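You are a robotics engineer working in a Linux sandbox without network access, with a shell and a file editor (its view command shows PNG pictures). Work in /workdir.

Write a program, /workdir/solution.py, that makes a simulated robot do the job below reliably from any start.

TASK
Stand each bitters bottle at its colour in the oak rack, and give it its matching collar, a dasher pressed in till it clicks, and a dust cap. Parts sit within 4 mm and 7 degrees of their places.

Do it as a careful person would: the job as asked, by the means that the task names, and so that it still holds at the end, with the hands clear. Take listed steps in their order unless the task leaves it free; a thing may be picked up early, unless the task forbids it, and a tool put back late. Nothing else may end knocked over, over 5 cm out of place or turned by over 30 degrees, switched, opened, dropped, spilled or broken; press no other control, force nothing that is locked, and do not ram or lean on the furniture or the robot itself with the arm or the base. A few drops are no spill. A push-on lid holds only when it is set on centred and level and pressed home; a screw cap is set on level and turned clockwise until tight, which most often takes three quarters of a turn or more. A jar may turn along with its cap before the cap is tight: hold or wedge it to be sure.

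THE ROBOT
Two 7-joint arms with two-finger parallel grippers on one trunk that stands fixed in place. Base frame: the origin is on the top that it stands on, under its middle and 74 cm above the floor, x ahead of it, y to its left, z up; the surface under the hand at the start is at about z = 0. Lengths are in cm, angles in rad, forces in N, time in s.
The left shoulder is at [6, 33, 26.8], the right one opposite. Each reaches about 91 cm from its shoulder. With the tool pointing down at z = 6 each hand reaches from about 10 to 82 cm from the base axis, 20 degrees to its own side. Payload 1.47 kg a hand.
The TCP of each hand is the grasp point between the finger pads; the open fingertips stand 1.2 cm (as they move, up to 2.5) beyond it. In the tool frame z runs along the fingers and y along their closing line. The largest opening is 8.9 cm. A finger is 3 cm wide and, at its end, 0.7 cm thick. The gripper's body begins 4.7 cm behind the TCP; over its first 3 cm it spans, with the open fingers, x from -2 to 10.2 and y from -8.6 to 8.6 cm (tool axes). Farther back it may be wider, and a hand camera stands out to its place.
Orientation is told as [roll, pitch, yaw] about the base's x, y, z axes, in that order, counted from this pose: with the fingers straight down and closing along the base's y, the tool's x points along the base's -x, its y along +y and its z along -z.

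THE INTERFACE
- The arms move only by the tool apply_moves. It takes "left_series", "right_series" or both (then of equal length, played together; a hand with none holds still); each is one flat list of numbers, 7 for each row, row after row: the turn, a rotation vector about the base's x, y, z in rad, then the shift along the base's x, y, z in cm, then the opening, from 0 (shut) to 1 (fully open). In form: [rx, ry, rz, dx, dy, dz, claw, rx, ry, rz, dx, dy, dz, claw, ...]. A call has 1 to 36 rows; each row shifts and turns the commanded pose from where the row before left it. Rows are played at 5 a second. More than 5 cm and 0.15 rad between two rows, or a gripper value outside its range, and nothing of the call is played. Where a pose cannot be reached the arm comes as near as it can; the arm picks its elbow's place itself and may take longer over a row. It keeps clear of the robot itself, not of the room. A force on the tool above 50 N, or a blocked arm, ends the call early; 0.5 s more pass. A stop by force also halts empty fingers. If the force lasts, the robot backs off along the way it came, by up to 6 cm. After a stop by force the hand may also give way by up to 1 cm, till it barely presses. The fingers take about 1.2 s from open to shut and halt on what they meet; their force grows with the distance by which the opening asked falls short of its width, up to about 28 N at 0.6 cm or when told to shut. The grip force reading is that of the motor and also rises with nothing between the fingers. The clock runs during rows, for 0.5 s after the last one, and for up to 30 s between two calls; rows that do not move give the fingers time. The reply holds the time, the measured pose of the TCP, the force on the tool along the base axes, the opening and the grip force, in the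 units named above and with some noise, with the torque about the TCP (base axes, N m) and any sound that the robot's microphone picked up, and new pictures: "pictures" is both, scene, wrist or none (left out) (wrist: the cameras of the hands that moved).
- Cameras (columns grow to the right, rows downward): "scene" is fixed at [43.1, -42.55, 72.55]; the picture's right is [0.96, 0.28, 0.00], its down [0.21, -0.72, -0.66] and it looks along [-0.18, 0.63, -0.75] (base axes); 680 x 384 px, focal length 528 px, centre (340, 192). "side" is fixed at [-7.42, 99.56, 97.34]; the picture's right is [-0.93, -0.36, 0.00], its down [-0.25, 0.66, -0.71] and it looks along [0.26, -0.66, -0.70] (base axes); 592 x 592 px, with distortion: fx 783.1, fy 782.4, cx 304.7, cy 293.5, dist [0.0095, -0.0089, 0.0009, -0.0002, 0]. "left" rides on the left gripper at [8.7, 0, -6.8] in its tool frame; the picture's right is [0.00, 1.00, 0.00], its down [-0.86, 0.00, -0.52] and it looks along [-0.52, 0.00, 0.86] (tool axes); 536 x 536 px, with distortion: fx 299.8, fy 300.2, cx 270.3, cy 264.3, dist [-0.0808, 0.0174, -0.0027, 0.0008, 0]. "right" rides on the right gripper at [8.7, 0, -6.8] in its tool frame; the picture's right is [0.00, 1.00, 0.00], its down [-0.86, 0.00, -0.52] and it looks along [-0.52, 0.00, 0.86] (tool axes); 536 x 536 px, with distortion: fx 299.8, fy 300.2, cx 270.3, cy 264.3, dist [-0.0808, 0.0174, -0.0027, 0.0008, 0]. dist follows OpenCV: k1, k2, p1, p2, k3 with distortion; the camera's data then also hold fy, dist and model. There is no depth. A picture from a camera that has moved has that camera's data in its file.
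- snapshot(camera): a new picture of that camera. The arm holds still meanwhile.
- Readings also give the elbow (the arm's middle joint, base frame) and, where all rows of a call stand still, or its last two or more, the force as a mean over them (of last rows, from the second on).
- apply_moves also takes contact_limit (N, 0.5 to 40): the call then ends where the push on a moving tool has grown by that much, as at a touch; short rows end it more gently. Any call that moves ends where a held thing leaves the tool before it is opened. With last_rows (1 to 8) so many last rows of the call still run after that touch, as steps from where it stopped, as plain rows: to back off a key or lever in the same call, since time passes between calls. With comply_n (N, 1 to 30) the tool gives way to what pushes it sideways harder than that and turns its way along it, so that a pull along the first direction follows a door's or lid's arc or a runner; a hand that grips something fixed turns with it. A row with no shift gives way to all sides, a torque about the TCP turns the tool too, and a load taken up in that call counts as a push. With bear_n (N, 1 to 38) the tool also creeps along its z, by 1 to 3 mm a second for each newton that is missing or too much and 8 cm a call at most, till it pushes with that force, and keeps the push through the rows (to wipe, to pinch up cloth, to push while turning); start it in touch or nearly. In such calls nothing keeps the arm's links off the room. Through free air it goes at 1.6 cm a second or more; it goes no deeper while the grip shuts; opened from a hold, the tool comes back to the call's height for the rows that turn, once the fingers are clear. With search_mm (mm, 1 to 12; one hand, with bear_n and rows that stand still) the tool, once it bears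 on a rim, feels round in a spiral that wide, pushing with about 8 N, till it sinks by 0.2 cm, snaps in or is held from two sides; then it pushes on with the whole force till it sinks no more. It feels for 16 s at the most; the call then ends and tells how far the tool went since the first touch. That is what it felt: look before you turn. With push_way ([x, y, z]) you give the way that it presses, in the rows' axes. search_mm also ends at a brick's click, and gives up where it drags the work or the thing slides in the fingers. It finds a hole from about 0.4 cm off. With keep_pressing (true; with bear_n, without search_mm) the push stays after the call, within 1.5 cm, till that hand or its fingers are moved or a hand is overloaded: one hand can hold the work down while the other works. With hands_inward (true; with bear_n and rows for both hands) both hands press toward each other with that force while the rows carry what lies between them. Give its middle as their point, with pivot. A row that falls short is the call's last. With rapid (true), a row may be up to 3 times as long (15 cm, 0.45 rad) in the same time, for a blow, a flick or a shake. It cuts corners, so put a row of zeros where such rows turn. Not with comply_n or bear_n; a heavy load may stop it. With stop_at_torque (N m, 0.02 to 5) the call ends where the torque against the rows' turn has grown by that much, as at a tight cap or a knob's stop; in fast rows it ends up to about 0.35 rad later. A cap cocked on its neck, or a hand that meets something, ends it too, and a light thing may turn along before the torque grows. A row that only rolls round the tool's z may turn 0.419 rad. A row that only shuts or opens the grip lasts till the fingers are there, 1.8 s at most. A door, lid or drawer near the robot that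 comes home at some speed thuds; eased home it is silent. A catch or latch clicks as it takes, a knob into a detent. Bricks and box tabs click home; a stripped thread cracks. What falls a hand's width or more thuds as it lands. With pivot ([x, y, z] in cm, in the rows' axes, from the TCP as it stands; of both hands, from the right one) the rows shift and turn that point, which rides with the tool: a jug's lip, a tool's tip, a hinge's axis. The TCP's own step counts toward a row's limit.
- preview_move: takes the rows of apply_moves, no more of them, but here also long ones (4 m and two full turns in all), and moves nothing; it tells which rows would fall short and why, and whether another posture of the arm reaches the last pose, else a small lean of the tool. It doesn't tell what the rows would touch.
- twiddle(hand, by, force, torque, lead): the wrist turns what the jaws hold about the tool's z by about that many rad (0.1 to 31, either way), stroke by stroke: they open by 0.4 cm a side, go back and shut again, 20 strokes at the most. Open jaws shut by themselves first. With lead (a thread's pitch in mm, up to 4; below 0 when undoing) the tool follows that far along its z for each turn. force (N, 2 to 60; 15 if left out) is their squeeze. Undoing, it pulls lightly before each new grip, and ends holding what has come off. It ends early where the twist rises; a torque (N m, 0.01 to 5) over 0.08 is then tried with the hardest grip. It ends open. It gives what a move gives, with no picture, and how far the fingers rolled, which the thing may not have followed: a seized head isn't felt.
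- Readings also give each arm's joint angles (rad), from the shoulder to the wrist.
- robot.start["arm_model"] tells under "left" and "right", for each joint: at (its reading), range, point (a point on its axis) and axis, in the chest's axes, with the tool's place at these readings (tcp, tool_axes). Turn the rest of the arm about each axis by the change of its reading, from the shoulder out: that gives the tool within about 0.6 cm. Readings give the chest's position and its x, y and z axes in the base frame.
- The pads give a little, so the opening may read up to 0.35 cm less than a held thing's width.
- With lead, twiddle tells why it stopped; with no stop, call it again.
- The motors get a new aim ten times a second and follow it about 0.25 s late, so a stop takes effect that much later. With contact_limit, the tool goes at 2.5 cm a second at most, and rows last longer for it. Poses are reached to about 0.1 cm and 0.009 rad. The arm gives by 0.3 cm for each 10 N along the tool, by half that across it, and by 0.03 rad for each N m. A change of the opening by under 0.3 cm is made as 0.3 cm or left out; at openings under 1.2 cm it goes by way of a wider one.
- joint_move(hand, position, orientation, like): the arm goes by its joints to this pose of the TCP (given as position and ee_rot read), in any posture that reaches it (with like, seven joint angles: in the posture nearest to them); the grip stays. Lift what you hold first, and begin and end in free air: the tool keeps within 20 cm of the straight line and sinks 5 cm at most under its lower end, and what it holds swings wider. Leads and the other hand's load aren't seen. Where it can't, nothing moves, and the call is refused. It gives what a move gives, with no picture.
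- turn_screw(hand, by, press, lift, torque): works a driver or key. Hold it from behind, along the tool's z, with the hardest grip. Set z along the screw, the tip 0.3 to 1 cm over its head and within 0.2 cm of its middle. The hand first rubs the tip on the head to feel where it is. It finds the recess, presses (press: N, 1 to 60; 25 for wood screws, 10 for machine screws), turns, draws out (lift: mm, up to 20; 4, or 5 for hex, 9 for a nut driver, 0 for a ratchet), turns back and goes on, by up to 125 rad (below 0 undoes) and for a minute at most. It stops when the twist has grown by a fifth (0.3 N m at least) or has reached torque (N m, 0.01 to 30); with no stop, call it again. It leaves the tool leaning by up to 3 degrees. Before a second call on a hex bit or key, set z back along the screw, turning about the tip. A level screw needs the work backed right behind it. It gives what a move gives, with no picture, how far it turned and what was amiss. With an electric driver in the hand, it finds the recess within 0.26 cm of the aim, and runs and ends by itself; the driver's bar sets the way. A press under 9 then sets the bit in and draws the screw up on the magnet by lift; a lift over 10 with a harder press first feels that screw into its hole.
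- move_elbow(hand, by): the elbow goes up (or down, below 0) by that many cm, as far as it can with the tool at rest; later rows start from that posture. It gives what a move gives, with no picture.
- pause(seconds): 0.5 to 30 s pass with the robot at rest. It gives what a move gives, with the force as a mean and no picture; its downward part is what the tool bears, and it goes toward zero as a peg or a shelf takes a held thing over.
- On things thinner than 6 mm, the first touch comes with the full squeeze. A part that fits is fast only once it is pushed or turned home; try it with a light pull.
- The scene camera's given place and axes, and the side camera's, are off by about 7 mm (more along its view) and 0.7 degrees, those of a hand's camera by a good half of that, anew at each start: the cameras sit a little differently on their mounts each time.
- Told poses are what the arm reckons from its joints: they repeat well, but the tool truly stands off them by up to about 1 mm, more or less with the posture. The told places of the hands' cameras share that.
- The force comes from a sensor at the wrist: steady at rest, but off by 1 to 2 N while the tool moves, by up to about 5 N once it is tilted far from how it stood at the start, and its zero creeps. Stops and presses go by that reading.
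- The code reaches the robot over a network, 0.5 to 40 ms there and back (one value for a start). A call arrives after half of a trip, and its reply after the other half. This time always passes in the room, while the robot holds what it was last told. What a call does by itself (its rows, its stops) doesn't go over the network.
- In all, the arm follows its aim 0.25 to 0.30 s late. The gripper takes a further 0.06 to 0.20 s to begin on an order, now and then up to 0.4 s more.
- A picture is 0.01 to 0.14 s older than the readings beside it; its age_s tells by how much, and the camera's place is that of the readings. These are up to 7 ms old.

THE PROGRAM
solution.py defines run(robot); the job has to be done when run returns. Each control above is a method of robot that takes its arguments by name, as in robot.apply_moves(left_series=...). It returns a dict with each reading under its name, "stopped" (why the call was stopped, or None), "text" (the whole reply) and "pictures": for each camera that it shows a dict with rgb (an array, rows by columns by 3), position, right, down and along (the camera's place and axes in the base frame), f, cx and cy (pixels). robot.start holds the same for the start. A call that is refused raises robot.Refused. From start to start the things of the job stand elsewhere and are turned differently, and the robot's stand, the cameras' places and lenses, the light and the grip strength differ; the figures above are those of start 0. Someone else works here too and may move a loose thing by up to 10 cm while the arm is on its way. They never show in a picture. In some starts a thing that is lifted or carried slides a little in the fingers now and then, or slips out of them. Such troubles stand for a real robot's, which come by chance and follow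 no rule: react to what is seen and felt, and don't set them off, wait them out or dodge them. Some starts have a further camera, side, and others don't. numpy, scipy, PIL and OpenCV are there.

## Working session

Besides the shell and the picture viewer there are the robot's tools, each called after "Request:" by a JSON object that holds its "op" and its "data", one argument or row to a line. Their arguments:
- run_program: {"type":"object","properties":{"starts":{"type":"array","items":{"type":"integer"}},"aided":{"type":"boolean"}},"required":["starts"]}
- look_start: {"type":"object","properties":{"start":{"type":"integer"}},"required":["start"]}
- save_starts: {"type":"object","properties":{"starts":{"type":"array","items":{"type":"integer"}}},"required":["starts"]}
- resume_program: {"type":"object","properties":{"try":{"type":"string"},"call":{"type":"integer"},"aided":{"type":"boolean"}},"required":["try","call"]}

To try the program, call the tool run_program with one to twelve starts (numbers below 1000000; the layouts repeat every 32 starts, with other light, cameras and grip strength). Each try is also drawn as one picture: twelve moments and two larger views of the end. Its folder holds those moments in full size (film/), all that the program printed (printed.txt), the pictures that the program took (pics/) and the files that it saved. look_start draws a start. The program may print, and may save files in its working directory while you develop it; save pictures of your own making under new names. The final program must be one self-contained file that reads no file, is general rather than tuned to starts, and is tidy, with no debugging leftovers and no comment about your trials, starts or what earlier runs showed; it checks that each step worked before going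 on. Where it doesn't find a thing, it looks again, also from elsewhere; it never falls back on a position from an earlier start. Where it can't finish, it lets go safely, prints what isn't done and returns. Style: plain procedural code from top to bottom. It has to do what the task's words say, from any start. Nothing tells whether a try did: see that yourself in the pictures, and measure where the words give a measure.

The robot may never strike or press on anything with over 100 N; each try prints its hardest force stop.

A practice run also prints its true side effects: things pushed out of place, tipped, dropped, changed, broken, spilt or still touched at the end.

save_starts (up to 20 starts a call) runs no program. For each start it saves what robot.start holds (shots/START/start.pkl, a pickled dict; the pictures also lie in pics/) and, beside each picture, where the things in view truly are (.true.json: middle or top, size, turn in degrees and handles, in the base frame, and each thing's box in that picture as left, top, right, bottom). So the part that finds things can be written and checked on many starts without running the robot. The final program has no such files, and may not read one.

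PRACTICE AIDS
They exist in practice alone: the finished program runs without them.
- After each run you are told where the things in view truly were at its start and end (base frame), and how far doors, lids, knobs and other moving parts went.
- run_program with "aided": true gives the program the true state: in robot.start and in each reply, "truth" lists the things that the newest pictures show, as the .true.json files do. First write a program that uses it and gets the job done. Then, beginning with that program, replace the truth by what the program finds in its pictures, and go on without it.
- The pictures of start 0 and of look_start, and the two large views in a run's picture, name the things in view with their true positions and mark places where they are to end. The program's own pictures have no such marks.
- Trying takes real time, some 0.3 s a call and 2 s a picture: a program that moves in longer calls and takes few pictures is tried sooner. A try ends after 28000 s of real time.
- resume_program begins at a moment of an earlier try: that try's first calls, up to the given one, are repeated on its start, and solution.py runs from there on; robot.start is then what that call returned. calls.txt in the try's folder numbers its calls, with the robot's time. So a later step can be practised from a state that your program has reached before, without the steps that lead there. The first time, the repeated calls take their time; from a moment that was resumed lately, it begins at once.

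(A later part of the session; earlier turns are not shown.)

```bash
cd /workdir/dev; cat src/30_camera.py src/35_shapes.py src/40_match.py
```

```text
# ---------------------------------------------------------------- the hand cameras


def gripper_boxes(opening):
    """The gripper as boxes in the tool's axes, each by two corners; the pads come first."""
    half, tip = opening / 2, fingertip(opening)
    boxes = []
    for low, high in [((-1.5, half, tip - 3.9), (1.5, half + 0.75, tip)),
                      ((-0.8, half + 0.4, tip - 3.9), (0.8, half + 1.35, tip - 1.3)),
                      ((-1.6, half + 0.4, tip - 5.4), (1.6, half + 2.0, tip - 3.9)),
                      ((-0.8, half, tip - 7.0), (0.8, half + 3.7, tip - 5.2)),
                      ((-0.8, 0, tip - 9.0), (0.8, min(half + 5.1, 8.6), tip - 6.4))]:
        boxes += [(low, high), ((low[0], -high[1], low[2]), (high[0], -low[1], high[2]))]
    return np.array(boxes + [((-2.2, -5.3, -8.0), (2.2, 5.3, -4.7)), ((-3.8, -5.3, -16.0), (3.8, 5.3, -8.0)),
                             ((-4.3, -4.3, -26.0), (4.3, 4.3, -16.0)), ((-5.8, -1.8, -12.0), (-3.8, 1.8, -7.7)),
                             ((6.9, -1.7, -9.8), (10.7, 1.7, -5.8)), ((3.8, -1.0, -12.2), (7.5, 1.0, -8.5))])


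def fingertip(opening):
    """How far the fingertips stand beyond the TCP."""
    return np.sqrt(5.5 ** 2 - (opening / 2 - 0.9) ** 2) - 2.99


def mounted(view, error):
    """The true pose of a view's camera, given the six errors of its mount."""
    return view.tool @ pose_of(CAMERA_PLACE + error[:3], CAMERA_AXES @ turn(error[3:]))


def pixels(view, points):
    """Where points lie in a picture; those behind the camera come to lie far outside."""
    local = (points - view.camera[:3, 3]) @ view.camera[:3, :3]
    depth = np.maximum(local[..., 2], 1e-3)
    x, y = local[..., 0] / depth, local[..., 1] / depth
    k1, k2, p1, p2, k3 = view.dist
    square = np.minimum(x * x + y * y, 2.0)
    stretch = 1 + square * (k1 + square * (k2 + square * k3)) + 2 * p1 * y.clip(-1, 1) + 2 * p2 * x.clip(-1, 1)
    flat = np.stack([x * stretch + p2 * square, y * stretch + p1 * square], -1)
    return (flat * view.focal + view.centre).clip(-3000, 3000)


def sample(image, at):
    """An image's values at pixels; zero outside it."""
    flat = at.reshape(-1, 2).astype(np.float32)
    padded = np.resize(flat, (len(flat) // 1024 + 1, 1024, 2))
    values = cv2.remap(image, padded, None, cv2.INTER_LINEAR)
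    return values.reshape(-1, *image.shape[2:])[:len(flat)].reshape(at.shape[:-1] + image.shape[2:])


def paint_out(view, points):
    """Marks what lies behind a convex body as hidden."""
    hull = cv2.convexHull(pixels(view, points).reshape(-1, 2).astype(np.int32))
    cv2.fillConvexPoly(view.clear, hull, 0)
    cv2.polylines(view.clear, [hull], True, 0, 5)


def view_of(hand, picture, place, opening):
    """A picture made ready: its colours freed of cast and exposure, and the gripper marked as hiding."""
    rgb = picture['rgb'].astype(np.float32)
    upper = rgb[:440:4, ::4].reshape(-1, 3)
    low = upper.min(1)
    pale = upper[(low > np.percentile(low, 70)) & (low > 0.65 * upper.max(1))]
    if len(pale) > 100:
        job.white[hand] = np.median(pale, axis=0)
    axes = Rotation.from_matrix(np.array([picture['right'], picture['down'], picture['along']]).T).as_matrix()
    view = Record(hand=hand, rgb=rgb / job.white[hand], tool=pose_of(place, axes @ CAMERA_AXES.T), maps={},
                  focal=np.array([picture['f'], picture.get('fy', picture['f'])]),
                  centre=np.array([picture['cx'], picture['cy']]) - 0.5,
                  dist=np.array(picture.get('dist', np.zeros(5))), clear=np.ones(rgb.shape[:2], np.float32))
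    view.camera = mounted(view, job.mount[hand])
    for low, high in gripper_boxes(opening)[:10]:
        paint_out(view, carried(view.tool, grid(*zip(low, high))))
    view.clear[int(0.92 * len(rgb)):] = 0
    view.clear[:3] = view.clear[:, :3] = view.clear[:, -3:] = 0
    return view


def photograph(hand):
    play(hand, [job.aim[hand]], pictures='wrist')
    return view_of(hand, job.reply['pictures'][hand], job.reply[hand + '_position'], width(hand))


def matched_rays(views):
    """Pairs of sight lines that show the same spot: two view numbers and two directions in the cameras' axes."""
    sift, found, pairs = cv2.SIFT_create(1500, contrastThreshold=0.012), [], []
    for view in views:
        grey = (200 * view.rgb.mean(2)).clip(0, 255).astype(np.uint8)
        spots, marks = sift.detectAndCompute(grey, view.clear.astype(np.uint8))
        flat = (np.array([spot.pt for spot in spots]) - 0.25 - view.centre) / view.focal
        flat = cv2.undistortPoints(flat[:, None], np.eye(3), view.dist)[:, 0]
        found.append((unit(np.c_[flat, np.ones(len(flat))]), np.sqrt(marks / (marks.sum(1, keepdims=True) + 1))))
    for i, (rays, marks) in enumerate(found):
        for j, (other_rays, other_marks) in enumerate(found[:i]):
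            likeness = marks @ other_marks.T
            best = np.argmax(likeness, axis=1)
            second, first = (1 - np.partition(likeness, -2, axis=1)[:, -2:]).T
            pairs += [(i, j, *rays[k], *other_rays[best[k]]) for k in np.flatnonzero(first < 0.56 * second)]
    return np.array(pairs)


def crossings(error, views, pairs):
    """For pairs of sight lines: by how many pixels they miss, where they cross, and how far off that is."""
    cameras = np.array([mounted(view, error) for view in views])
    one, other = cameras[pairs[:, 0].astype(int)], cameras[pairs[:, 1].astype(int)]
    a = np.einsum('nij,nj->ni', one[:, :3, :3], pairs[:, 2:5])
    b = np.einsum('nij,nj->ni', other[:, :3, :3], pairs[:, 5:8])
    between, across = other[:, :3, 3] - one[:, :3, 3], np.cross(a, b)
    square = (across ** 2).sum(1) + 1e-12
    ranges = np.stack([(np.cross(between, ray) * across).sum(1) / square for ray in (b, a)], 1)
    miss = (between * unit(across)).sum(1) / (norm(ranges, axis=1) + 1e-9) * views[0].focal[0]
    return miss, one[:, :3, 3] + a * ranges[:, :1], ranges


def calibrate(hand, views):
    """Finds how the camera sits on its mount: sight lines must meet, and those to the table at its height."""
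    pairs, error = matched_rays(views), np.zeros(6)
    miss, spots, ranges = crossings(error, views, pairs)
    pairs = pairs[(abs(miss) < 14) & (ranges.min(1) > 10) & (ranges.max(1) < 60) & (spots[:, 2] > -2.5)]

    def faults(error, on_table):
        miss, spots, _ = crossings(error, views, pairs)
        return np.r_[miss, 1.5 * spots[on_table, 2], error / [1, 1, 1, 0.02, 0.02, 0.02]]

    on_table = np.zeros(len(pairs), bool)
    for scale in (3, 0.6, 0.5):
        error = least_squares(faults, error, args=(on_table,), loss='cauchy', f_scale=scale).x
        miss, spots, _ = crossings(error, views, pairs)
        on_table = (abs(spots[:, 2]) < 0.5) & (abs(miss) < 1) & (scale < 1)
    job.mount[hand] = error
    for view in views:
        view.camera = mounted(view, error)
    return (abs(miss) < 1).sum() > 60


# ---------------------------------------------------------------- shapes


def circle(radius, middle, count):
    """Points round a level circle, with their directions."""
    angles = np.arange(count) * 2 * np.pi / count
    outward = np.c_[np.cos(angles), np.sin(angles), 0 * angles]
    return np.c_[middle + radius * outward, np.cross(UP, outward)]


def stroke(start, end, count):
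    """Points along a straight edge, with their directions."""
    step = np.subtract(end, start)
    return np.c_[start + np.outer((np.arange(count) + 0.5) / count, step), np.tile(unit(step), (count, 1))]


def rectangle(middle, size):
    corners = middle + np.array([[1, 1, 0], [-1, 1, 0], [-1, -1, 0], [1, -1, 0]]) * [size[0] / 2, size[1] / 2, 0]
    return np.vstack([stroke(a, b, int(1.5 * norm(b - a)) + 1) for a, b in zip(corners, np.roll(corners, 1, 0))])


def round_shape(section):
    corners = np.array([row[:2] for row in section], float)
    sides = list(zip(corners, np.roll(corners, -1, 0), [row[2] for row in section]))
    solid = np.zeros((800, 320), np.uint8)
    cv2.fillPoly(solid, [np.round((corners + [0, 5]) * 40).astype(np.int32)], 1)
    gap = (cv2.distanceTransform(1 - solid, cv2.DIST_L2, 5) - cv2.distanceTransform(solid, cv2.DIST_L2, 5)) / 40
    rims = [circle(a[0], a[1] * UP, int(8 + 14 * min(a[0], 2))) for a, _, marks in sides if 'r' in marks]
    paint = [circle(r, z * UP, 14)[:, :3] for a, b, marks in sides if 'p' in marks
             for r, z in (0.7 * a + 0.3 * b, 0.3 * a + 0.7 * b)]
    centre = (corners[:, 1].min() + corners[:, 1].max()) / 2
    return Record(corners=corners, nearness=np.maximum(FAR - gap, 0), edges=np.vstack(rims), paint=np.vstack(paint),
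                  walls=[(a, b) for a, b, marks in sides if 'w' in marks], middle=centre * UP,
                  radius=norm(corners - [0, centre], axis=1).max())


def block_shape(kind):
    size = BLOCKS[kind]
    edges = [rectangle(size[2] * UP, size)]
    if kind == 'rack':
        edges += [circle(2.22, hole, 30) for hole in RACK_HOLES] + [rectangle(at, (4.4, 1.8)) for at in RACK_LABELS]
    return Record(edges=np.vstack(edges), paint=np.zeros((0, 3)), walls=[], middle=size[2] / 2 * UP,
                  radius=norm(size) / 2)


SHAPES = {**{kind: round_shape(rows) for kind, rows in SECTIONS.items()}, **{kind: block_shape(kind) for kind in BLOCKS}}


def thing_at(kind, tone, pose, beside=()):
    """A thing of the room, with those beside it that may hide some of it."""
    return Record(kind=kind, tone=tone, pose=pose, beside=list(beside), score=0.0, views=[])


def middle(thing):
    return carried(thing.pose, SHAPES[thing.kind].middle)


def flipped(thing):
    """The same round thing, taken the other way up."""
    over = pose_of(2 * SHAPES[thing.kind].middle, turn([np.pi, 0, 0]))
    return Record(**{**vars(thing), 'pose': thing.pose @ over})


def own_gap(kind, local):
    """How far points, given in a shape's axes, are from it; below zero inside."""
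    if kind in BLOCKS:
        beyond = abs(local - SHAPES[kind].middle) - BLOCKS[kind] / 2
        return norm(np.maximum(beyond, 0), axis=-1) + np.minimum(beyond.max(-1), 0)
    at = np.stack([np.hypot(local[..., 0], local[..., 1]), local[..., 2] + 5], -1)
    return FAR - sample(SHAPES[kind].nearness, 40 * at)


def gap_to(thing, points):
    return own_gap(thing.kind, carried(inv(thing.pose), points))


def depth_of(kind, rise):
    """How far a round thing reaches below its origin when its axis rises by this angle."""
    return (SHAPES[kind].corners @ [np.cos(rise), -np.sin(rise)]).max()


def outline(thing, view):
    """What a view should show of a thing: edge points, their directions, and points that bear its colour."""
    shape, eye = SHAPES[thing.kind], carried(inv(thing.pose), view.camera[:3, 3])
    edges = [shape.edges]
    for (r0, z0), (r1, z1) in shape.walls:
        share = (r0 + (r1 - r0) / (z1 - z0) * (eye[2] - z0)) / (np.hypot(eye[0], eye[1]) + 1e-9)
        for side in (-1, 1) if abs(share) < 0.95 else ():
            out = heading(np.arctan2(eye[1], eye[0]) + side * np.arccos(share))
            edges.append(stroke(r0 * out + z0 * UP, r1 * out + z1 * UP, int(3 + 2.5 * abs(z1 - z0))))

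    def in_sight(points):
        rays = carried(thing.pose, points[:, None] + unit(eye - points)[:, None] * SIGHT[:, None])
        return np.min([gap_to(other, rays).min(1, initial=FAR) for other in [thing] + thing.beside], axis=0) > -0.06

    edges = np.vstack(edges)
    edges, paint = edges[in_sight(edges[:, :3])], shape.paint[in_sight(shape.paint)]
    return carried(thing.pose, edges[:, :3]), edges[:, 3:] @ thing.pose[:3, :3].T, carried(thing.pose, paint)


# ---------------------------------------------------------------- matching shapes to pictures


def toned(rgb, tone):
    """How much each pixel has of a colour, from 0 to 1."""
    hue, tolerance, dull, vivid, dark, bright = TONES[tone]
    h, s, v = cv2.split(cv2.cvtColor(rgb, cv2.COLOR_RGB2HSV))
    inside = [(tolerance - abs((h - hue + 180) % 360 - 180)) / 6, (s - dull) / 0.12, (vivid - s) / 0.12,
              (v - dark) / 0.15, (bright - v) / 0.15]
    return (np.min(inside, axis=0) + 0.5).clip(0, 1)


def grain(rgb, faint):
    """The direction of edges as cosine and sine of twice their angle, fading out for edges below faint."""
    smooth = cv2.GaussianBlur(rgb, (0, 0), 0.7)
    dx, dy = cv2.Sobel(smooth, -1, 1, 0, scale=1 / 8), cv2.Sobel(smooth, -1, 0, 1, scale=1 / 8)
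    xx, yy, xy = (dx * dx).mean(2), (dy * dy).mean(2), (dx * dy).mean(2)
    return np.dstack([yy - xx, -2 * xy]) / (xx + yy + faint ** 2)[..., None]


def layer(view, name):
    """A view's map of edges, of how busy it is, or of a colour; made once."""
    if name not in view.maps:
        if name == 'edges':
            view.maps[name] = grain(view.rgb, 0.025)
        elif name == 'busy':
            view.maps[name] = cv2.GaussianBlur(norm(grain(view.rgb, 0.05), axis=2), (0, 0), 3)
        else:
            view.maps[name] = toned(view.rgb, name)
    return view.maps[name]


def doubled(way):
    x, y = np.moveaxis(unit(way), -1, 0)
    return np.stack([x * x - y * y, 2 * x * y], -1)


def in_view(view, spot, known):
    around = spot + grid([-0.7, 0.7], [-0.7, 0.7], [0])
    ray = spot + np.outer(np.arange(1, 15, 0.7), unit(view.camera[:3, 3] - spot))
    return sample(view.clear, pixels(view, around)).mean() > 0.7 and all(gap_to(thing, ray).min() > 0 for thing in known)


def showing(views, spot, count, known=()):
    """The nearest views that have a spot in sight, past the known things."""
    good = [view for view in views if in_view(view, spot, known)]
    return sorted(good, key=lambda view: norm(view.camera[:3, 3] - spot))[:count]


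def agreement(thing, views, shifts=np.zeros((1, 3))):
    """How well the views show a thing, from 0 to 1, for each of some shifts of it."""
    def moved(view, points):
        at = pixels(view, points)
        return at + np.einsum('mk,knd->mnd', shifts, pixels(view, points + 0.1 * np.eye(3)[:, None]) - at) * 10

    scores = []
    for view in views:
        points, ways, paint = outline(thing, view)
        at, spots = moved(view, points), moved(view, paint)
        along = doubled(pixels(view, points + 0.02 * ways) - pixels(view, points))
        seen, bare = sample(view.clear, at), sample(view.clear, spots)
        score = ((sample(layer(view, 'edges'), at) * along).sum(2) * seen).sum(1) / (seen.sum(1) + 3)
        if len(paint) > 3:
            halo = circle(SHAPES[thing.kind].radius + 0.6, 0, 12)[:, :3] @ view.camera[:3, :3].T + middle(thing)
            colour = (sample(layer(view, thing.tone), spots) * bare).sum(1) / (bare.sum(1) + 0.5)
            colour *= 1 - sample(layer(view, thing.tone), moved(view, halo)).mean(1) ** 2
            weight = 0.25 if thing.kind == 'dasher' else 0.5
            score = (1 - weight) * score + weight * colour
        scores.append(score)
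    best = np.sort(scores, axis=0)[len(scores) // 3:]
    return best.mean(0) if len(scores) else np.zeros(len(shifts))


def refine(thing, views, give, axes=np.eye(3), reaches=(0.3, 0.2, 0.12, 0.08, 0.08)):
    """Draws a thing's outline onto the edges in the views. It gives about so much along and about these axes."""
    start, centre, change = thing.pose, middle(thing), np.zeros(6)
    for reach in reaches:
        normal, pull = np.diag(1 / np.square(give)), -change / np.square(give)
        for view in views:
            points, ways, _ = outline(thing, view)
            at = pixels(view, points)
            across = unit(pixels(view, points + 0.02 * ways) - at) @ [[0, 1], [-1, 0]]
            span = max(1.5, reach * view.focal[0] / norm(view.camera[:3, 3] - centre))
            steps = np.arange(-int(4 * span) - 4, int(4 * span) + 5) / 4
            probes = at[:, None] + across[:, None] * steps[:, None]
            colours = sample(view.rgb, probes)
            contrast, steps = norm(colours[:, 8:] - colours[:, :-8], axis=2), steps[4:-4]
            peak = np.argmax(contrast * np.exp(-0.4 * (steps / span) ** 2), axis=1)
            good = (peak > 0) & (peak < len(steps) - 1) & (sample(view.clear, probes).min(1) > 0.5)
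            trust = good * np.minimum(contrast.max(1) / 0.25, 1) ** 2 / (1 + (2.5 * steps[peak] / span) ** 2)
            moves = [way + 0 * points for way in axes.T] + [np.cross(way, points - centre) for way in axes.T]
            slopes = np.array([((pixels(view, points + 0.01 * move) - at) * across).sum(1) * 100 for move in moves])
            normal += 0.3 * (slopes * trust) @ slopes.T
            pull += 0.3 * (slopes * trust) @ steps[peak]
        change += np.linalg.solve(normal, pull)
        spin = turn(axes @ change[3:])
        thing.pose = pose_of(centre + axes @ change[:3] + spin @ (start[:3, 3] - centre), spin @ start[:3, :3])
    thing.score = float(agreement(thing, views)[0])
    return thing


def slide(thing, views, reach, step=0.2, plane=np.eye(3)[:2]):
    """Moves a thing within a plane to where the views show it best."""
    steps = np.arange(-round(reach / step), round(reach / step) + 1) * step
    shifts = grid(steps, steps) @ plane
    scores = agreement(thing, views, shifts)
    best = np.argmax(scores - 0.02 * norm(shifts, axis=1))
    thing.pose, thing.score = shifted(thing.pose, shifts[best]), float(scores[best])
    return thing


def upright(thing):
    return abs(thing.pose[2, 2]) > 0.98


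def sharpen(thing, views):
    """Refines a thing at rest: one that stands can only shift, one that lies can also turn and rock."""
    return refine(thing, views, STANDING if upright(thing) else LYING)


def right_way(cap, views):
    """How surely a cap's open end is where its pose has it: above zero if so. The bore looks darker than its rim."""
    votes = 0
    for sign, end in ((1, cap.pose), (-1, flipped(cap).pose)):
        bore, rim = (carried(end, circle(radius, 0, 10)[:, :3]) for radius in (0.15, 0.62))
        for view in views:
            ray = view.camera[:3, 3] - end[:3, 3]
            facing = -unit(ray) @ end[:3, 2]
            sight = bore[:, None] + unit(ray) * SIGHT[:, None]
            if facing > 0.25 and sample(view.clear, pixels(view, rim)).min() > 0.9 and all(
                    gap_to(other, sight).min() > 0 for other in cap.beside):
                dark, light = (np.median(sample(view.rgb, pixels(view, points))) for points in (bore, rim))
                votes += sign * np.clip((0.75 - dark / light) * 5, -1, 1) * min(1, facing * 30 / norm(ray))
    return votes


def supports(kind, spot):
    """The heights of what a thing near this spot may rest on."""
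    rack, board = (gap_to(job.blocks[block], np.array([spot[0], spot[1], 0.9])) for block in BLOCKS)
    floors = [(0, min(rack, board) > -0.85), (BLOCKS['board'][2], board < 0.6), (BLOCKS['rack'][2], rack < 0.6),
              (SEATS['bottle'], kind == 'bottle' and rack < 0)]
    return [height for height, near in floors if near]


def settle(kind, tone, spot, views, reach, known):
    """The way of resting near a spot in which the views show a thing best."""
    views, trials = showing(views, spot, 6, known), []
    beside = [other for other in known if gap_to(other, spot) < 2]
    for rise in RESTS[kind]:
        count = 1 if abs(rise) > 1.5 else 8 if (kind, rise) in (('collar', 0), ('cap', 0)) else 16
        for floor in supports(kind, spot):
            for bearing in np.arange(count) * np.pi / 8:
                axes = axes_along(heading(bearing, rise))
                x, y, _ = spot - axes @ SHAPES[kind].middle
                trial = thing_at(kind, tone, pose_of([x, y, floor + depth_of(kind, rise)], axes), beside)
                trials.append(slide(trial, views, reach))
        if count == 1 and max(trial.score for trial in trials) > 0.75:
            break
    best = sorted(trials, key=lambda trial: -trial.score)[:3]
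    best = max((sharpen(trial, views) for trial in best), key=lambda trial: trial.score)
    return flipped(best) if kind == 'cap' and right_way(best, views) < 0 else best
```

```bash
cd /workdir/dev; cat src/45_find.py src/50_plan.py
```

```text
# ---------------------------------------------------------------- finding things on the table


def overhead(views, name, z, hiding=()):
    """A map of the level z, by x and y: the median of what the views show there, where two or more do."""
    points = grid(MAP_X, MAP_Y, [z]).reshape(len(MAP_X), len(MAP_Y), 3)
    layers, count = [], 0
    for view in views:
        at = pixels(view, points)
        seen = sample(view.clear, at)[..., None] > 0.9
        for block in hiding:
            eye, top = view.camera[:3, 3], BLOCKS[block.kind][2] - 0.05
            if z < top:
                seen &= gap_to(block, points + (eye - points) * (top - z) / (eye[2] - z))[..., None] > 0
        values = sample(view.rgb if name == 'rgb' else layer(view, name), at)
        layers.append(np.where(seen, values.reshape(*seen.shape[:2], -1), np.float32(99)))
        count = count + seen
    ranked = np.sort(layers, axis=0)
    low, high = (np.take_along_axis(ranked, rank[None], 0)[0] for rank in (np.maximum(count - 1, 0) // 2, count // 2))
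    return np.where(count > 1, (low + high) / 2, np.float32(0)).squeeze()


def find_block(kind, views):
    """The rack or the board, by its edges and the colour of its top, at any turn."""
    size, edges = BLOCKS[kind], SHAPES[kind].edges
    picture = overhead(views, 'rgb', size[2])
    layers = np.dstack([cv2.GaussianBlur(grain(picture, 0.012), (0, 0), 0.7),
                        toned(picture, 'oak' if kind == 'rack' else 'pale')])
    rim = int(size[0] * 0.6 / CELL)
    layers = cv2.copyMakeBorder(layers, rim, rim, rim, rim, cv2.BORDER_CONSTANT)
    top, best = grid(np.arange(-0.46, 0.47, 0.02), np.arange(-0.4, 0.41, 0.05), [1]) * size, (-1,)
    for bearing in np.arange(0, 2 * np.pi if kind == 'rack' else np.pi, 0.03):
        axes, pattern = yawed(bearing), np.zeros((2 * rim + 1, 2 * rim + 1, 3), np.float32)
        rows, columns = np.round((edges[:, :3] @ axes.T)[:, :2] / CELL + rim).astype(int).T
        pattern[rows, columns, :2] = doubled((edges[:, 3:] @ axes.T)[:, 1::-1]) / len(edges)
        rows, columns = np.round((top @ axes.T)[:, :2] / CELL + rim).astype(int).T
        pattern[rows, columns, 2] = 0.5 / len(top)
        _, score, _, (column, row) = cv2.minMaxLoc(cv2.matchTemplate(layers, pattern, cv2.TM_CCORR))
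        best = max(best, (score, MAP_X[row], MAP_Y[column], bearing))
    return refine(thing_at(kind, 'oak', pose_of([best[1], best[2], 0], yawed(best[3]))), views, FLAT)


def rack_colours(views):
    """The number of the rack's hole for each colour, read from the labels."""
    patch = grid(np.arange(-1.8, 1.9, 0.3), [-0.6, 0, 0.6], [0])
    labels = carried(job.blocks['rack'].pose, RACK_LABELS[:, None] + patch)
    votes = [sum((sample(layer(view, colour), pixels(view, labels)) * sample(view.clear, pixels(view, labels))).mean(1)
                 for view in views) for colour in COLOURS]
    return dict(zip(COLOURS, linear_sum_assignment(votes, maximize=True)[1]))


def peaks(views, name, heights, blur, known, count):
    """The spots where the views agree most on a colour or on being busy, away from known things."""
    maps = np.array([cv2.GaussianBlur(level, (0, 0), blur / CELL) - cv2.GaussianBlur(level, (0, 0), (2 + blur) / CELL)
                     for level in (overhead(views, name, z, job.blocks.values()) for z in heights)])
    points = np.moveaxis(grid(MAP_X, MAP_Y, heights).reshape(len(MAP_X), len(MAP_Y), -1, 3), 2, 0)
    maps[(norm((points - BASES['left'])[..., :2], axis=-1) < 6.5) | (points[..., 0] > job.sheet + 3)] = 0
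    for thing in known:
        maps[gap_to(thing, points) < (0.3 if thing.kind in BLOCKS else min(2 * blur, 1.2))] = 0
    spots = []
    while len(spots) < count and maps.max() > 0.08:
        spots.append(points[np.unravel_index(np.argmax(maps), maps.shape)])
        maps[norm((points - spots[-1])[..., :2], axis=-1) < 2.6 * blur + 0.4] = 0
    return spots


def overlaps(thing, others):
    core = carried(thing.pose, 0.7 * SHAPES[thing.kind].edges[:, :3] + 0.3 * SHAPES[thing.kind].middle)
    return any((gap_to(other, core) < 0).mean() > 0.2 or norm(middle(other) - middle(thing)) < 1.2 for other in others)


def find_loose(kind, tone, count, views, known):
    """Up to count things of one kind and colour that are not among the known ones."""
    name, heights, blur, reach = SEARCHES[kind]
    found = []
    for spot in peaks(views, name or tone, heights, blur, known, count + 9):
        if not any(gap_to(other, spot) < 0 for other in found if other.score > SURE[kind]):
            found.append(settle(kind, tone, spot, views, reach, known + found))
        kept = []
        for thing in sorted(found, key=lambda thing: -thing.score):
            doubted = any(other.kind == kind and apart(middle(other), middle(thing)) < 1.5 for other in job.doubted)
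            if thing.score > (SURE if doubted else LIKELY)[kind] and not overlaps(thing, known + kept):
                kept.append(thing)
        found = kept[:count]
        if len(found) == count and found[-1].score > SURE[kind] + 0.06:
            break
    return found


def find_standing_dashers(views):
    found = []
    for hole in carried(job.blocks['board'].pose, BOARD_HOLES):
        near = showing(views, hole + UP, 5)
        dasher = thing_at('dasher', 'cork', pose_of(hole, np.eye(3)), [job.blocks['board']])
        found.append(sharpen(slide(dasher, near, 0.4), near))
    return [dasher for dasher in found if dasher.score > 0.33]


# ---------------------------------------------------------------- planning ways and holds


def skin(opening, boxes=slice(None)):
    """Points on the gripper; a fourth number tells how much room each needs besides."""
    points = []
    for number, (low, high) in list(enumerate(gripper_boxes(opening)))[boxes]:
        step, room = (0.5, 0) if number < 4 else (1.0, 0.2) if number < 10 else (1.5, 0.6)
        box = grid(*[np.linspace(a, b, int(np.ceil((b - a) / step)) + 1) for a, b in zip(low, high)])
        box = box[((box == low) | (box == high)).any(1)]
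        points.append(np.c_[box, np.full(len(box), room)])
    return np.vstack(points)


def laden(hold):
    """Points on the gripper and on the part that it holds."""
    rings = np.vstack([circle(r, z * UP, 10)[:, :3] for r, z in SHAPES[hold.part.kind].corners])
    return np.vstack([skin(hold.size), np.c_[carried(hold.grip, rings), np.zeros(len(rings))]])


def everything(but=None):
    things = [*job.blocks.values(), *job.loose, *(part for stack in job.stacks.values() for part in stack)]
    return [thing for thing in things if thing is not but]


def room_at(poses, body, things):
    """For each pose of the tool, the least gap between points of the gripper and the room."""
    poses = np.array(poses)
    points = body[:, :3] @ poses[:, :3, :3].transpose(0, 2, 1) + poses[:, None, :3, 3]
    x, y, z = np.moveaxis(points, -1, 0)
    sheet = (job.sheet + 0.575 * z - x) * 0.867
    gaps = np.min([z, sheet] + [np.hypot(x - px, y - py) - radius for px, py, radius in COLUMNS], axis=0)
    for thing in things:
        (cx, cy, cz), reach = middle(thing), SHAPES[thing.kind].radius + FAR
        near = (abs(x - cx) < reach) & (abs(y - cy) < reach) & (z < cz + min(reach, 8.5))
        if near.any():
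            gaps[near] = np.minimum(gaps[near], gap_to(thing, points[near]))
    return np.minimum((gaps - body[:, 3]).min(1), FAR)


def strain(hand, pose):
    """How awkward a pose is for an arm: zero when easy, infinite when plainly out of reach."""
    bearing, _, _, lean_x, lean_y, spin = round_base(hand, pose)
    along = pose[:3, 2]
    outward = unit(heading(bearing) - (heading(bearing) @ along) * along)
    span = norm(pose[:3, 3] - 24.7 * along - 7.6 * outward - BASES[hand] - 26.8 * UP)
    if not 13.5 < span < 63.5 or abs(spin - np.pi) > np.pi - 0.35:
        return np.inf
    return (0.25 * max(0, 17 - span) + 0.15 * max(0, span - 58) + 0.6 * max(0, abs(spin - np.pi) - 2)
            + 0.5 * abs(lean_x) + 0.8 * np.hypot(lean_x, lean_y))


def route(hand, start, end, body, things):
    """Ways from one pose to another that pass clear of the things: up, across and down. None if there are none."""
    def raised(pose, height):
        return shifted(pose, max(0, height - pose[2, 3]) * UP)

    bearing, _, _, _, _, spin = (round_base(hand, start) + round_base(hand, end)) / 2
    aside = pose_of(BASES[hand] + 33 * heading(bearing) + 27 * UP, yawed(bearing - spin) @ DOWNWARD)
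    lowest = 5.2 - min((body[:, :3] @ pose[2, :3]).min() for pose in (start, end))
    for height, stops in [(height, []) for height in np.arange(lowest, 34, 2.5)] + [(22, [aside]), (28, [aside])]:
        corners = [raised(start, height), *stops, raised(end, height)]
        across = [arc(hand, a, b) for a, b in zip(corners, corners[1:])]
        poses = [way(t) for way in across for t in np.linspace(0, 1, int(1.5 * length(way)) + 3)]
        gaps = room_at(poses, body, things)
        if gaps.min() > 1.5 or (height > 20 and gaps.min() > min(gaps[0], gaps[-1], 1.0) - 0.1):
            return [line(start, corners[0]), *across, line(corners[-1], end)]
    return None


def backed(pose, distance):
    return shifted(pose, -distance * pose[:3, 2])


def tool_axes(closing, along):
    return np.array([np.cross(closing, along), closing, along]).T


def stances(part):
    """The ways for the jaws to stand round a part: the tool's axes, the width, and the line that the pads touch."""
    axis, found = part.pose[:3, 2], []
    level = job.blocks['board'].pose[:3, 0] if upright(part) else unit(np.cross(axis, UP))
    for size, low, high in GRIPS[part.kind]:
        for roll, slant in grid(np.arange(24) * np.pi / 12, np.arange(-12, 12) * np.pi / 12):
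            closing = turn(roll * axis) @ level
            found.append((tool_axes(closing, turn(slant * closing) @ -axis), size, np.linspace(low, high, 12)))
    if part.kind in ('collar', 'cap') and not upright(part):
        centre = SHAPES[part.kind].middle[2]
        for side, slant in grid([-1, 1], np.arange(-4, 5) * np.pi / 12):
            along = turn(slant * axis) @ np.cross(axis, level)
            found.append((tool_axes(side * axis, along * np.sign(-along[2])), 2 * centre, np.full(12, centre)))
    return [(axes, size, touch) for axes, size, touch in found if axes[2, 2] < -0.45 and abs(axes[2, 1]) < 0.55]


def holds(hand, part, pose):
    """The holds on a part in a pose that leave the fingers room. A grip is that pose in the tool's axes."""
    body, found = thing_at(part.kind, part.tone, pose), []
    others = [thing for thing in everything(but=part)
              if norm(middle(thing) - middle(part)) < SHAPES[thing.kind].radius + 9]
    aside, depth = grid([0, -0.4, 0.4, -0.75, 0.75, -1.1, 1.1], [0.05, 0.22, 0.4, 0.7, 1.0]).T[..., None]
    pads = lru_cache(None)(lambda opening: skin(opening, slice(4)))
    for axes, size, touch in stances(body):
        centre, axis, spread = carried(pose, touch.mean() * UP), pose[:3, 2] @ axes, touch - touch.mean()
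        places = centre - aside * axes[:, 0] + (depth - fingertip(size)) * axes[:, 2]
        tools = np.array([pose_of(place, axes) for place in places])
        on_pad = (abs(spread * axis[0] + aside) < 1.42) & (spread * axis[2] < depth)
        cover = on_pad.mean(1) * np.ptp(touch) if np.ptp(touch) else depth[:, 0] + 0.2
        costs = (strain(hand, tools[0]) + 0.4 * abs(aside[:, 0]) + 1.2 * np.maximum(0, 1.3 - cover)
                 + 0.3 * np.arccos(-axis[2].clip(-1, 1)) + (size > 3))
        usable = (cover > 0.5) & np.isfinite(costs)
        if usable.any():
            tools, costs = tools[usable], costs[usable]
            shut = gap_to(body, pads(size + 0.5)[:, :3] @ axes.T + tools[:, None, :3, 3]).min(1) > 0.1
            for spare, dearer in ((1.4, 0), (0.6, 0.5)):
                gaps = np.minimum(room_at(tools, pads(size + spare), others), room_at(tools, pads(size), others))
                found += [Record(part=part, tool=tool, grip=inv(tool) @ pose, size=size, opening=size + spare,
                                 stance=axes.tobytes(), cost=cost + dearer + 2.5 * max(0, 0.3 - gap))
                          for tool, cost, gap, good in zip(tools, costs, gaps, shut) if good and gap > 0.1]
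    return found


def seat_poses(seat):
    """The poses in which a part may go onto its seat, each with a cost."""
    return [(0, pose_of(seat, yawed(spin))) for spin in np.arange(24) * np.pi / 12]


def resting_poses(part):
    """The poses in which a part may be put down on a free spot of the table, each with a cost."""
    spots = grid(np.arange(20, 39, 2), np.arange(-10, 30, 2), [1])
    rings = spots[:, None] + np.vstack([circle(radius, 0, 16)[:, :3] for radius in (2.5, 5, 7.5)])
    crowding = sum((gap_to(thing, rings) < 1) @ np.repeat([9, 3, 1], 16) for thing in everything(but=part))
    spot = spots[np.argmin(crowding + 0.3 * norm(spots - [31, 10, 0], axis=1))]
    poses = []
    for cost, rise in enumerate(LAY_DOWN[part.kind]):
        for bearing, roll in grid(np.arange(1 if rise > 1.5 else 8) * np.pi / 4, np.arange(24) * np.pi / 12):
            axes = axes_along(heading(bearing, rise)) @ yawed(roll)
            x, y, _ = spot - axes @ SHAPES[part.kind].middle
            facing_away = 1 - axes[:, 2] @ unit(spot - BASES['left'])
            poses.append((0.5 * (cost + facing_away), pose_of([x, y, depth_of(part.kind, rise)], axes)))
    return poses


def endings(hand, hold, goals):
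    """The poses of the tool that bring a held part to a goal and leave the gripper room, best first."""
    tools = [(cost, pose @ inv(hold.grip)) for cost, pose in goals]
    spin = round_base(hand, hold.tool)[5]
    tools = [(cost + strain(hand, tool) + 0.1 * abs(round_base(hand, tool)[5] - spin), tool)
             for cost, tool in tools if tool[2, 2] < -0.2 and abs(tool[2, 1]) < 0.3]
    tools = sorted([entry for entry in tools if entry[0] < np.inf], key=lambda entry: entry[0])[:24]
    if not tools:
        return []
    poses, others = [shifted(tool, SLACK[hold.part.kind] * UP) for _, tool in tools], everything(but=hold.part)
    gaps = np.minimum(room_at(poses, skin(hold.size), others), room_at(poses, skin(hold.opening), others))
    order = np.argsort([cost for cost, _ in tools] + np.maximum(0, 0.6 - gaps))
    return [tools[k][1] for k in order if gaps[k] > 0.05]


def plan_move(hand, part, goals, lift):
    """A hold on a part with which it can be taken to a goal, arriving so high above it. None if there is none."""
    poses = [part.pose] + ([flipped(part).pose] if part.kind == 'collar' and not upright(part) else [])
    tries, asked, others = Counter(), 0, everything(but=part)
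    for hold in sorted((hold for pose in poses for hold in holds(hand, part, pose)), key=lambda hold: hold.cost):
        tries[hold.stance] += 1
        if tries[hold.stance] > 12 or asked > 40:
            continue
        approach = [backed(hold.tool, distance) for distance in (HOVER, 2.5, 1, 0)]
        ends = room_at(approach, skin(hold.opening), others).min() > 0.1 and endings(hand, hold, goals)
        if not ends:
            continue
        tries[hold.stance], asked = 99, asked + 1
        there = route(hand, job.aim[hand], approach[0], skin(hold.opening), everything())
        if not there or not in_reach(hand, there + [line(approach[0], hold.tool)]):
            continue
        for end in ends[:4]:
            back = route(hand, shifted(hold.tool, 2 * UP), shifted(end, lift * UP), laden(hold), others)
            if back and in_reach(hand, [*there, line(approach[0], hold.tool), line(hold.tool, back[0](1)),
                                        *back[1:-1], line(back[-1](0), end)]):
                hold.there = there
                return hold
    return None
```

```bash
cd /workdir/dev; cat src/60_look.py
```

```text
# ---------------------------------------------------------------- getting about and looking


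def go_to(hand, pose, speed=1.0, onward=None):
    """Takes a hand and its load over the things to a pose, if it could also go onward. Tells whether it is there."""
    ways = route(hand, job.aim[hand], pose, laden(job.load) if job.load else skin(width(hand)), everything())
    if not ways or not in_reach(hand, ways + ([] if onward is None else [line(pose, onward)])):
        return False
    return follow(hand, ways, speed)


def unwind(hand, swung=0.7):
    """Brings an arm back to its usual posture, high over the table, if its elbow or wrist has swung so far."""
    joints, ready = job.reply[hand + '_joint angles'], station(*READY[hand])
    if max(abs(joints[2]), abs(joints[4])) < swung:
        return
    if not go_to(hand, ready):
        glide(hand, shifted(job.aim[hand], max(0, ready[2, 3] - job.aim[hand][2, 3]) * UP))
    try:
        job.reply = job.robot.joint_move(hand=hand, position=list(READY[hand][:3]), like=POSTURE,
                                         orientation=[0, 0, READY[hand][4]])
    except job.robot.Refused:
        return
    job.aim[hand] = told_pose(hand)


def visit(hand, pose):
    """Goes to a pose, if need be by way of the arm's usual posture. Tells whether the hand is there."""
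    if go_to(hand, pose):
        return True
    unwind(hand, 0)
    return go_to(hand, pose)


def change_to(hand):
    """Gets the other hand out of this one's way."""
    other = 'right' if hand == 'left' else 'left'
    if norm(job.aim[other][:3, 3] - PARKED[other][:3]) > 1:
        visit(other, station(*PARKED[other]))


def look_over(hand):
    """Pictures of the whole table, each time from somewhat different places. The first ones calibrate the camera."""
    change_to(hand)
    unwind(hand)
    aside = min(job.looks[hand], 1) * np.array([*(3 * heading(2.4 * job.looks[hand]))[:2], 2, -0.1, 0])
    views = [photograph(hand) for place in SURVEY[hand] if visit(hand, station(*(place + aside)))]
    job.looks[hand] += 1
    if hand not in job.calibrated and calibrate(hand, views):
        job.calibrated.add(hand)
    return views


def look_round(spot, distance, count, but=None, along=np.zeros(3)):
    """Pictures of a spot from several sides, with the left fingertips about so far from it."""
    change_to('left')
    unwind('left', 1.2)
    others, body, options, views, sides = everything(but), skin(width('left')), [], [], []
    for pitch, yaw in grid([-0.45, -0.2, 0.1, 0.4], np.arange(16) * np.pi / 8):
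        tool = backed(station(*spot, pitch, yaw), distance + 1.5)
        side = unit(carried(tool, CAMERA_PLACE) - spot)
        if all(gap_to(thing, spot + np.outer(np.arange(1, 12, 0.5), side)).min() > 0.2 for thing in others):
            options.append((strain('left', tool) - 2 * abs(side @ along), side, tool))
    options = [option for option in options if option[0] < np.inf and room_at(option[2:], body, everything()) > 1.5]
    for _ in range(min(15, len(options))):
        options.sort(key=lambda option: option[0] + sum(4 * max(0, option[1] @ side - 0.2) for side in sides))
        _, side, tool = options.pop(0)
        if len(views) < count and go_to('left', tool):
            views.append(photograph('left'))
            sides.append(side)
    return views


def having_in_sight(thing, views):
    """The views that should show a loose thing, past the other things."""
    others = everything(but=thing)
    thing.beside = [other for other in others if gap_to(other, middle(thing)) < 2]
    return showing(views, middle(thing), 6, [other for other in others if other.kind != 'cap'])


def still_there(thing, views):
    """Whether a loose thing is about where it was, as far as the views can tell."""
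    views = having_in_sight(thing, views)
    if len(views) < 2 or thing.kind == 'cup':
        return True
    return sharpen(slide(thing, views, 0.4, 0.1), views).score > LIKELY[thing.kind]


def forget(thing):
    job.loose = [other for other in job.loose if other is not thing]


def take_stock(views, stock):
    """Strikes off the loose things that the views no longer show, and finds those of the stock that are missing."""
    job.loose = [thing for thing in job.loose if still_there(thing, views)]
    for (kind, tone), count in stock.items():
        count -= sum((thing.kind, thing.tone) == (kind, tone) for thing in everything())
        if kind == 'dasher' and count > 0:
            standing = [dasher for dasher in find_standing_dashers(views) if not overlaps(dasher, job.loose)]
            job.loose += standing[:count]
            count -= len(standing)
        if count > 0:
            job.loose += find_loose(kind, tone, count, views, everything())


def restack(colour, spot):
    for part in job.stacks[colour]:
        part.pose = pose_of([spot[0], spot[1], SEATS[part.kind]], np.eye(3))


def survey():
    """Looks over the whole table and brings all that is known about it up to date."""
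    views = look_over('left')
    for kind in BLOCKS:
        before, found = job.blocks.get(kind), find_block(kind, views)
        if before is None or found.score > 1.5 * agreement(before, views)[0]:
            job.blocks[kind] = found
            for colour in [colour for colour in COLOURS if job.stacks[colour] and kind == 'rack']:
                restack(colour, carried(found.pose @ inv(before.pose), job.stacks[colour][0].pose[:3, 3]))
    job.sheet = job.sheet if job.holes else job.blocks['rack'].pose[0, 3] + 5.5
    job.holes = job.holes if any(job.stacks.values()) else rack_colours(views)
    take_stock(views, {**PARTS, **CUPS})


def look_for(spot):
    """Searches round a spot for the parts that are missing."""
    views = look_round(np.array([spot[0], spot[1], 2.0]), 17, 4)
    if len(views) > 1:
        take_stock(views, PARTS)


def loose_parts(kind, tone):
    """The loose parts of a sort. While none is known, the table is searched: as a whole, then corner by corner."""
    def known():
        return [thing for thing in job.loose if (thing.kind, thing.tone) == (kind, tone)]

    if not known():
        survey()
    for spot in CORNERS:
        if not known():
            look_for(spot)
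    return known()


def examine(part):
    """Looks closely at a part, unless it plainly stands the right way up. Tells whether it is there."""
    if part.pose[2, 2] > 0.98 and part.score > SURE[part.kind]:
        return True
    views = look_round(middle(part), 5, 3, part, part.pose[:3, 2] * (part.kind == 'cap'))
    if views:
        closer = settle(part.kind, part.tone, middle(part), views, 0.6, everything(but=part))
        part.pose, part.score, part.views = closer.pose, closer.score, views
    return part.score > (SURE if job.round == 0 else LIKELY)[part.kind]
```

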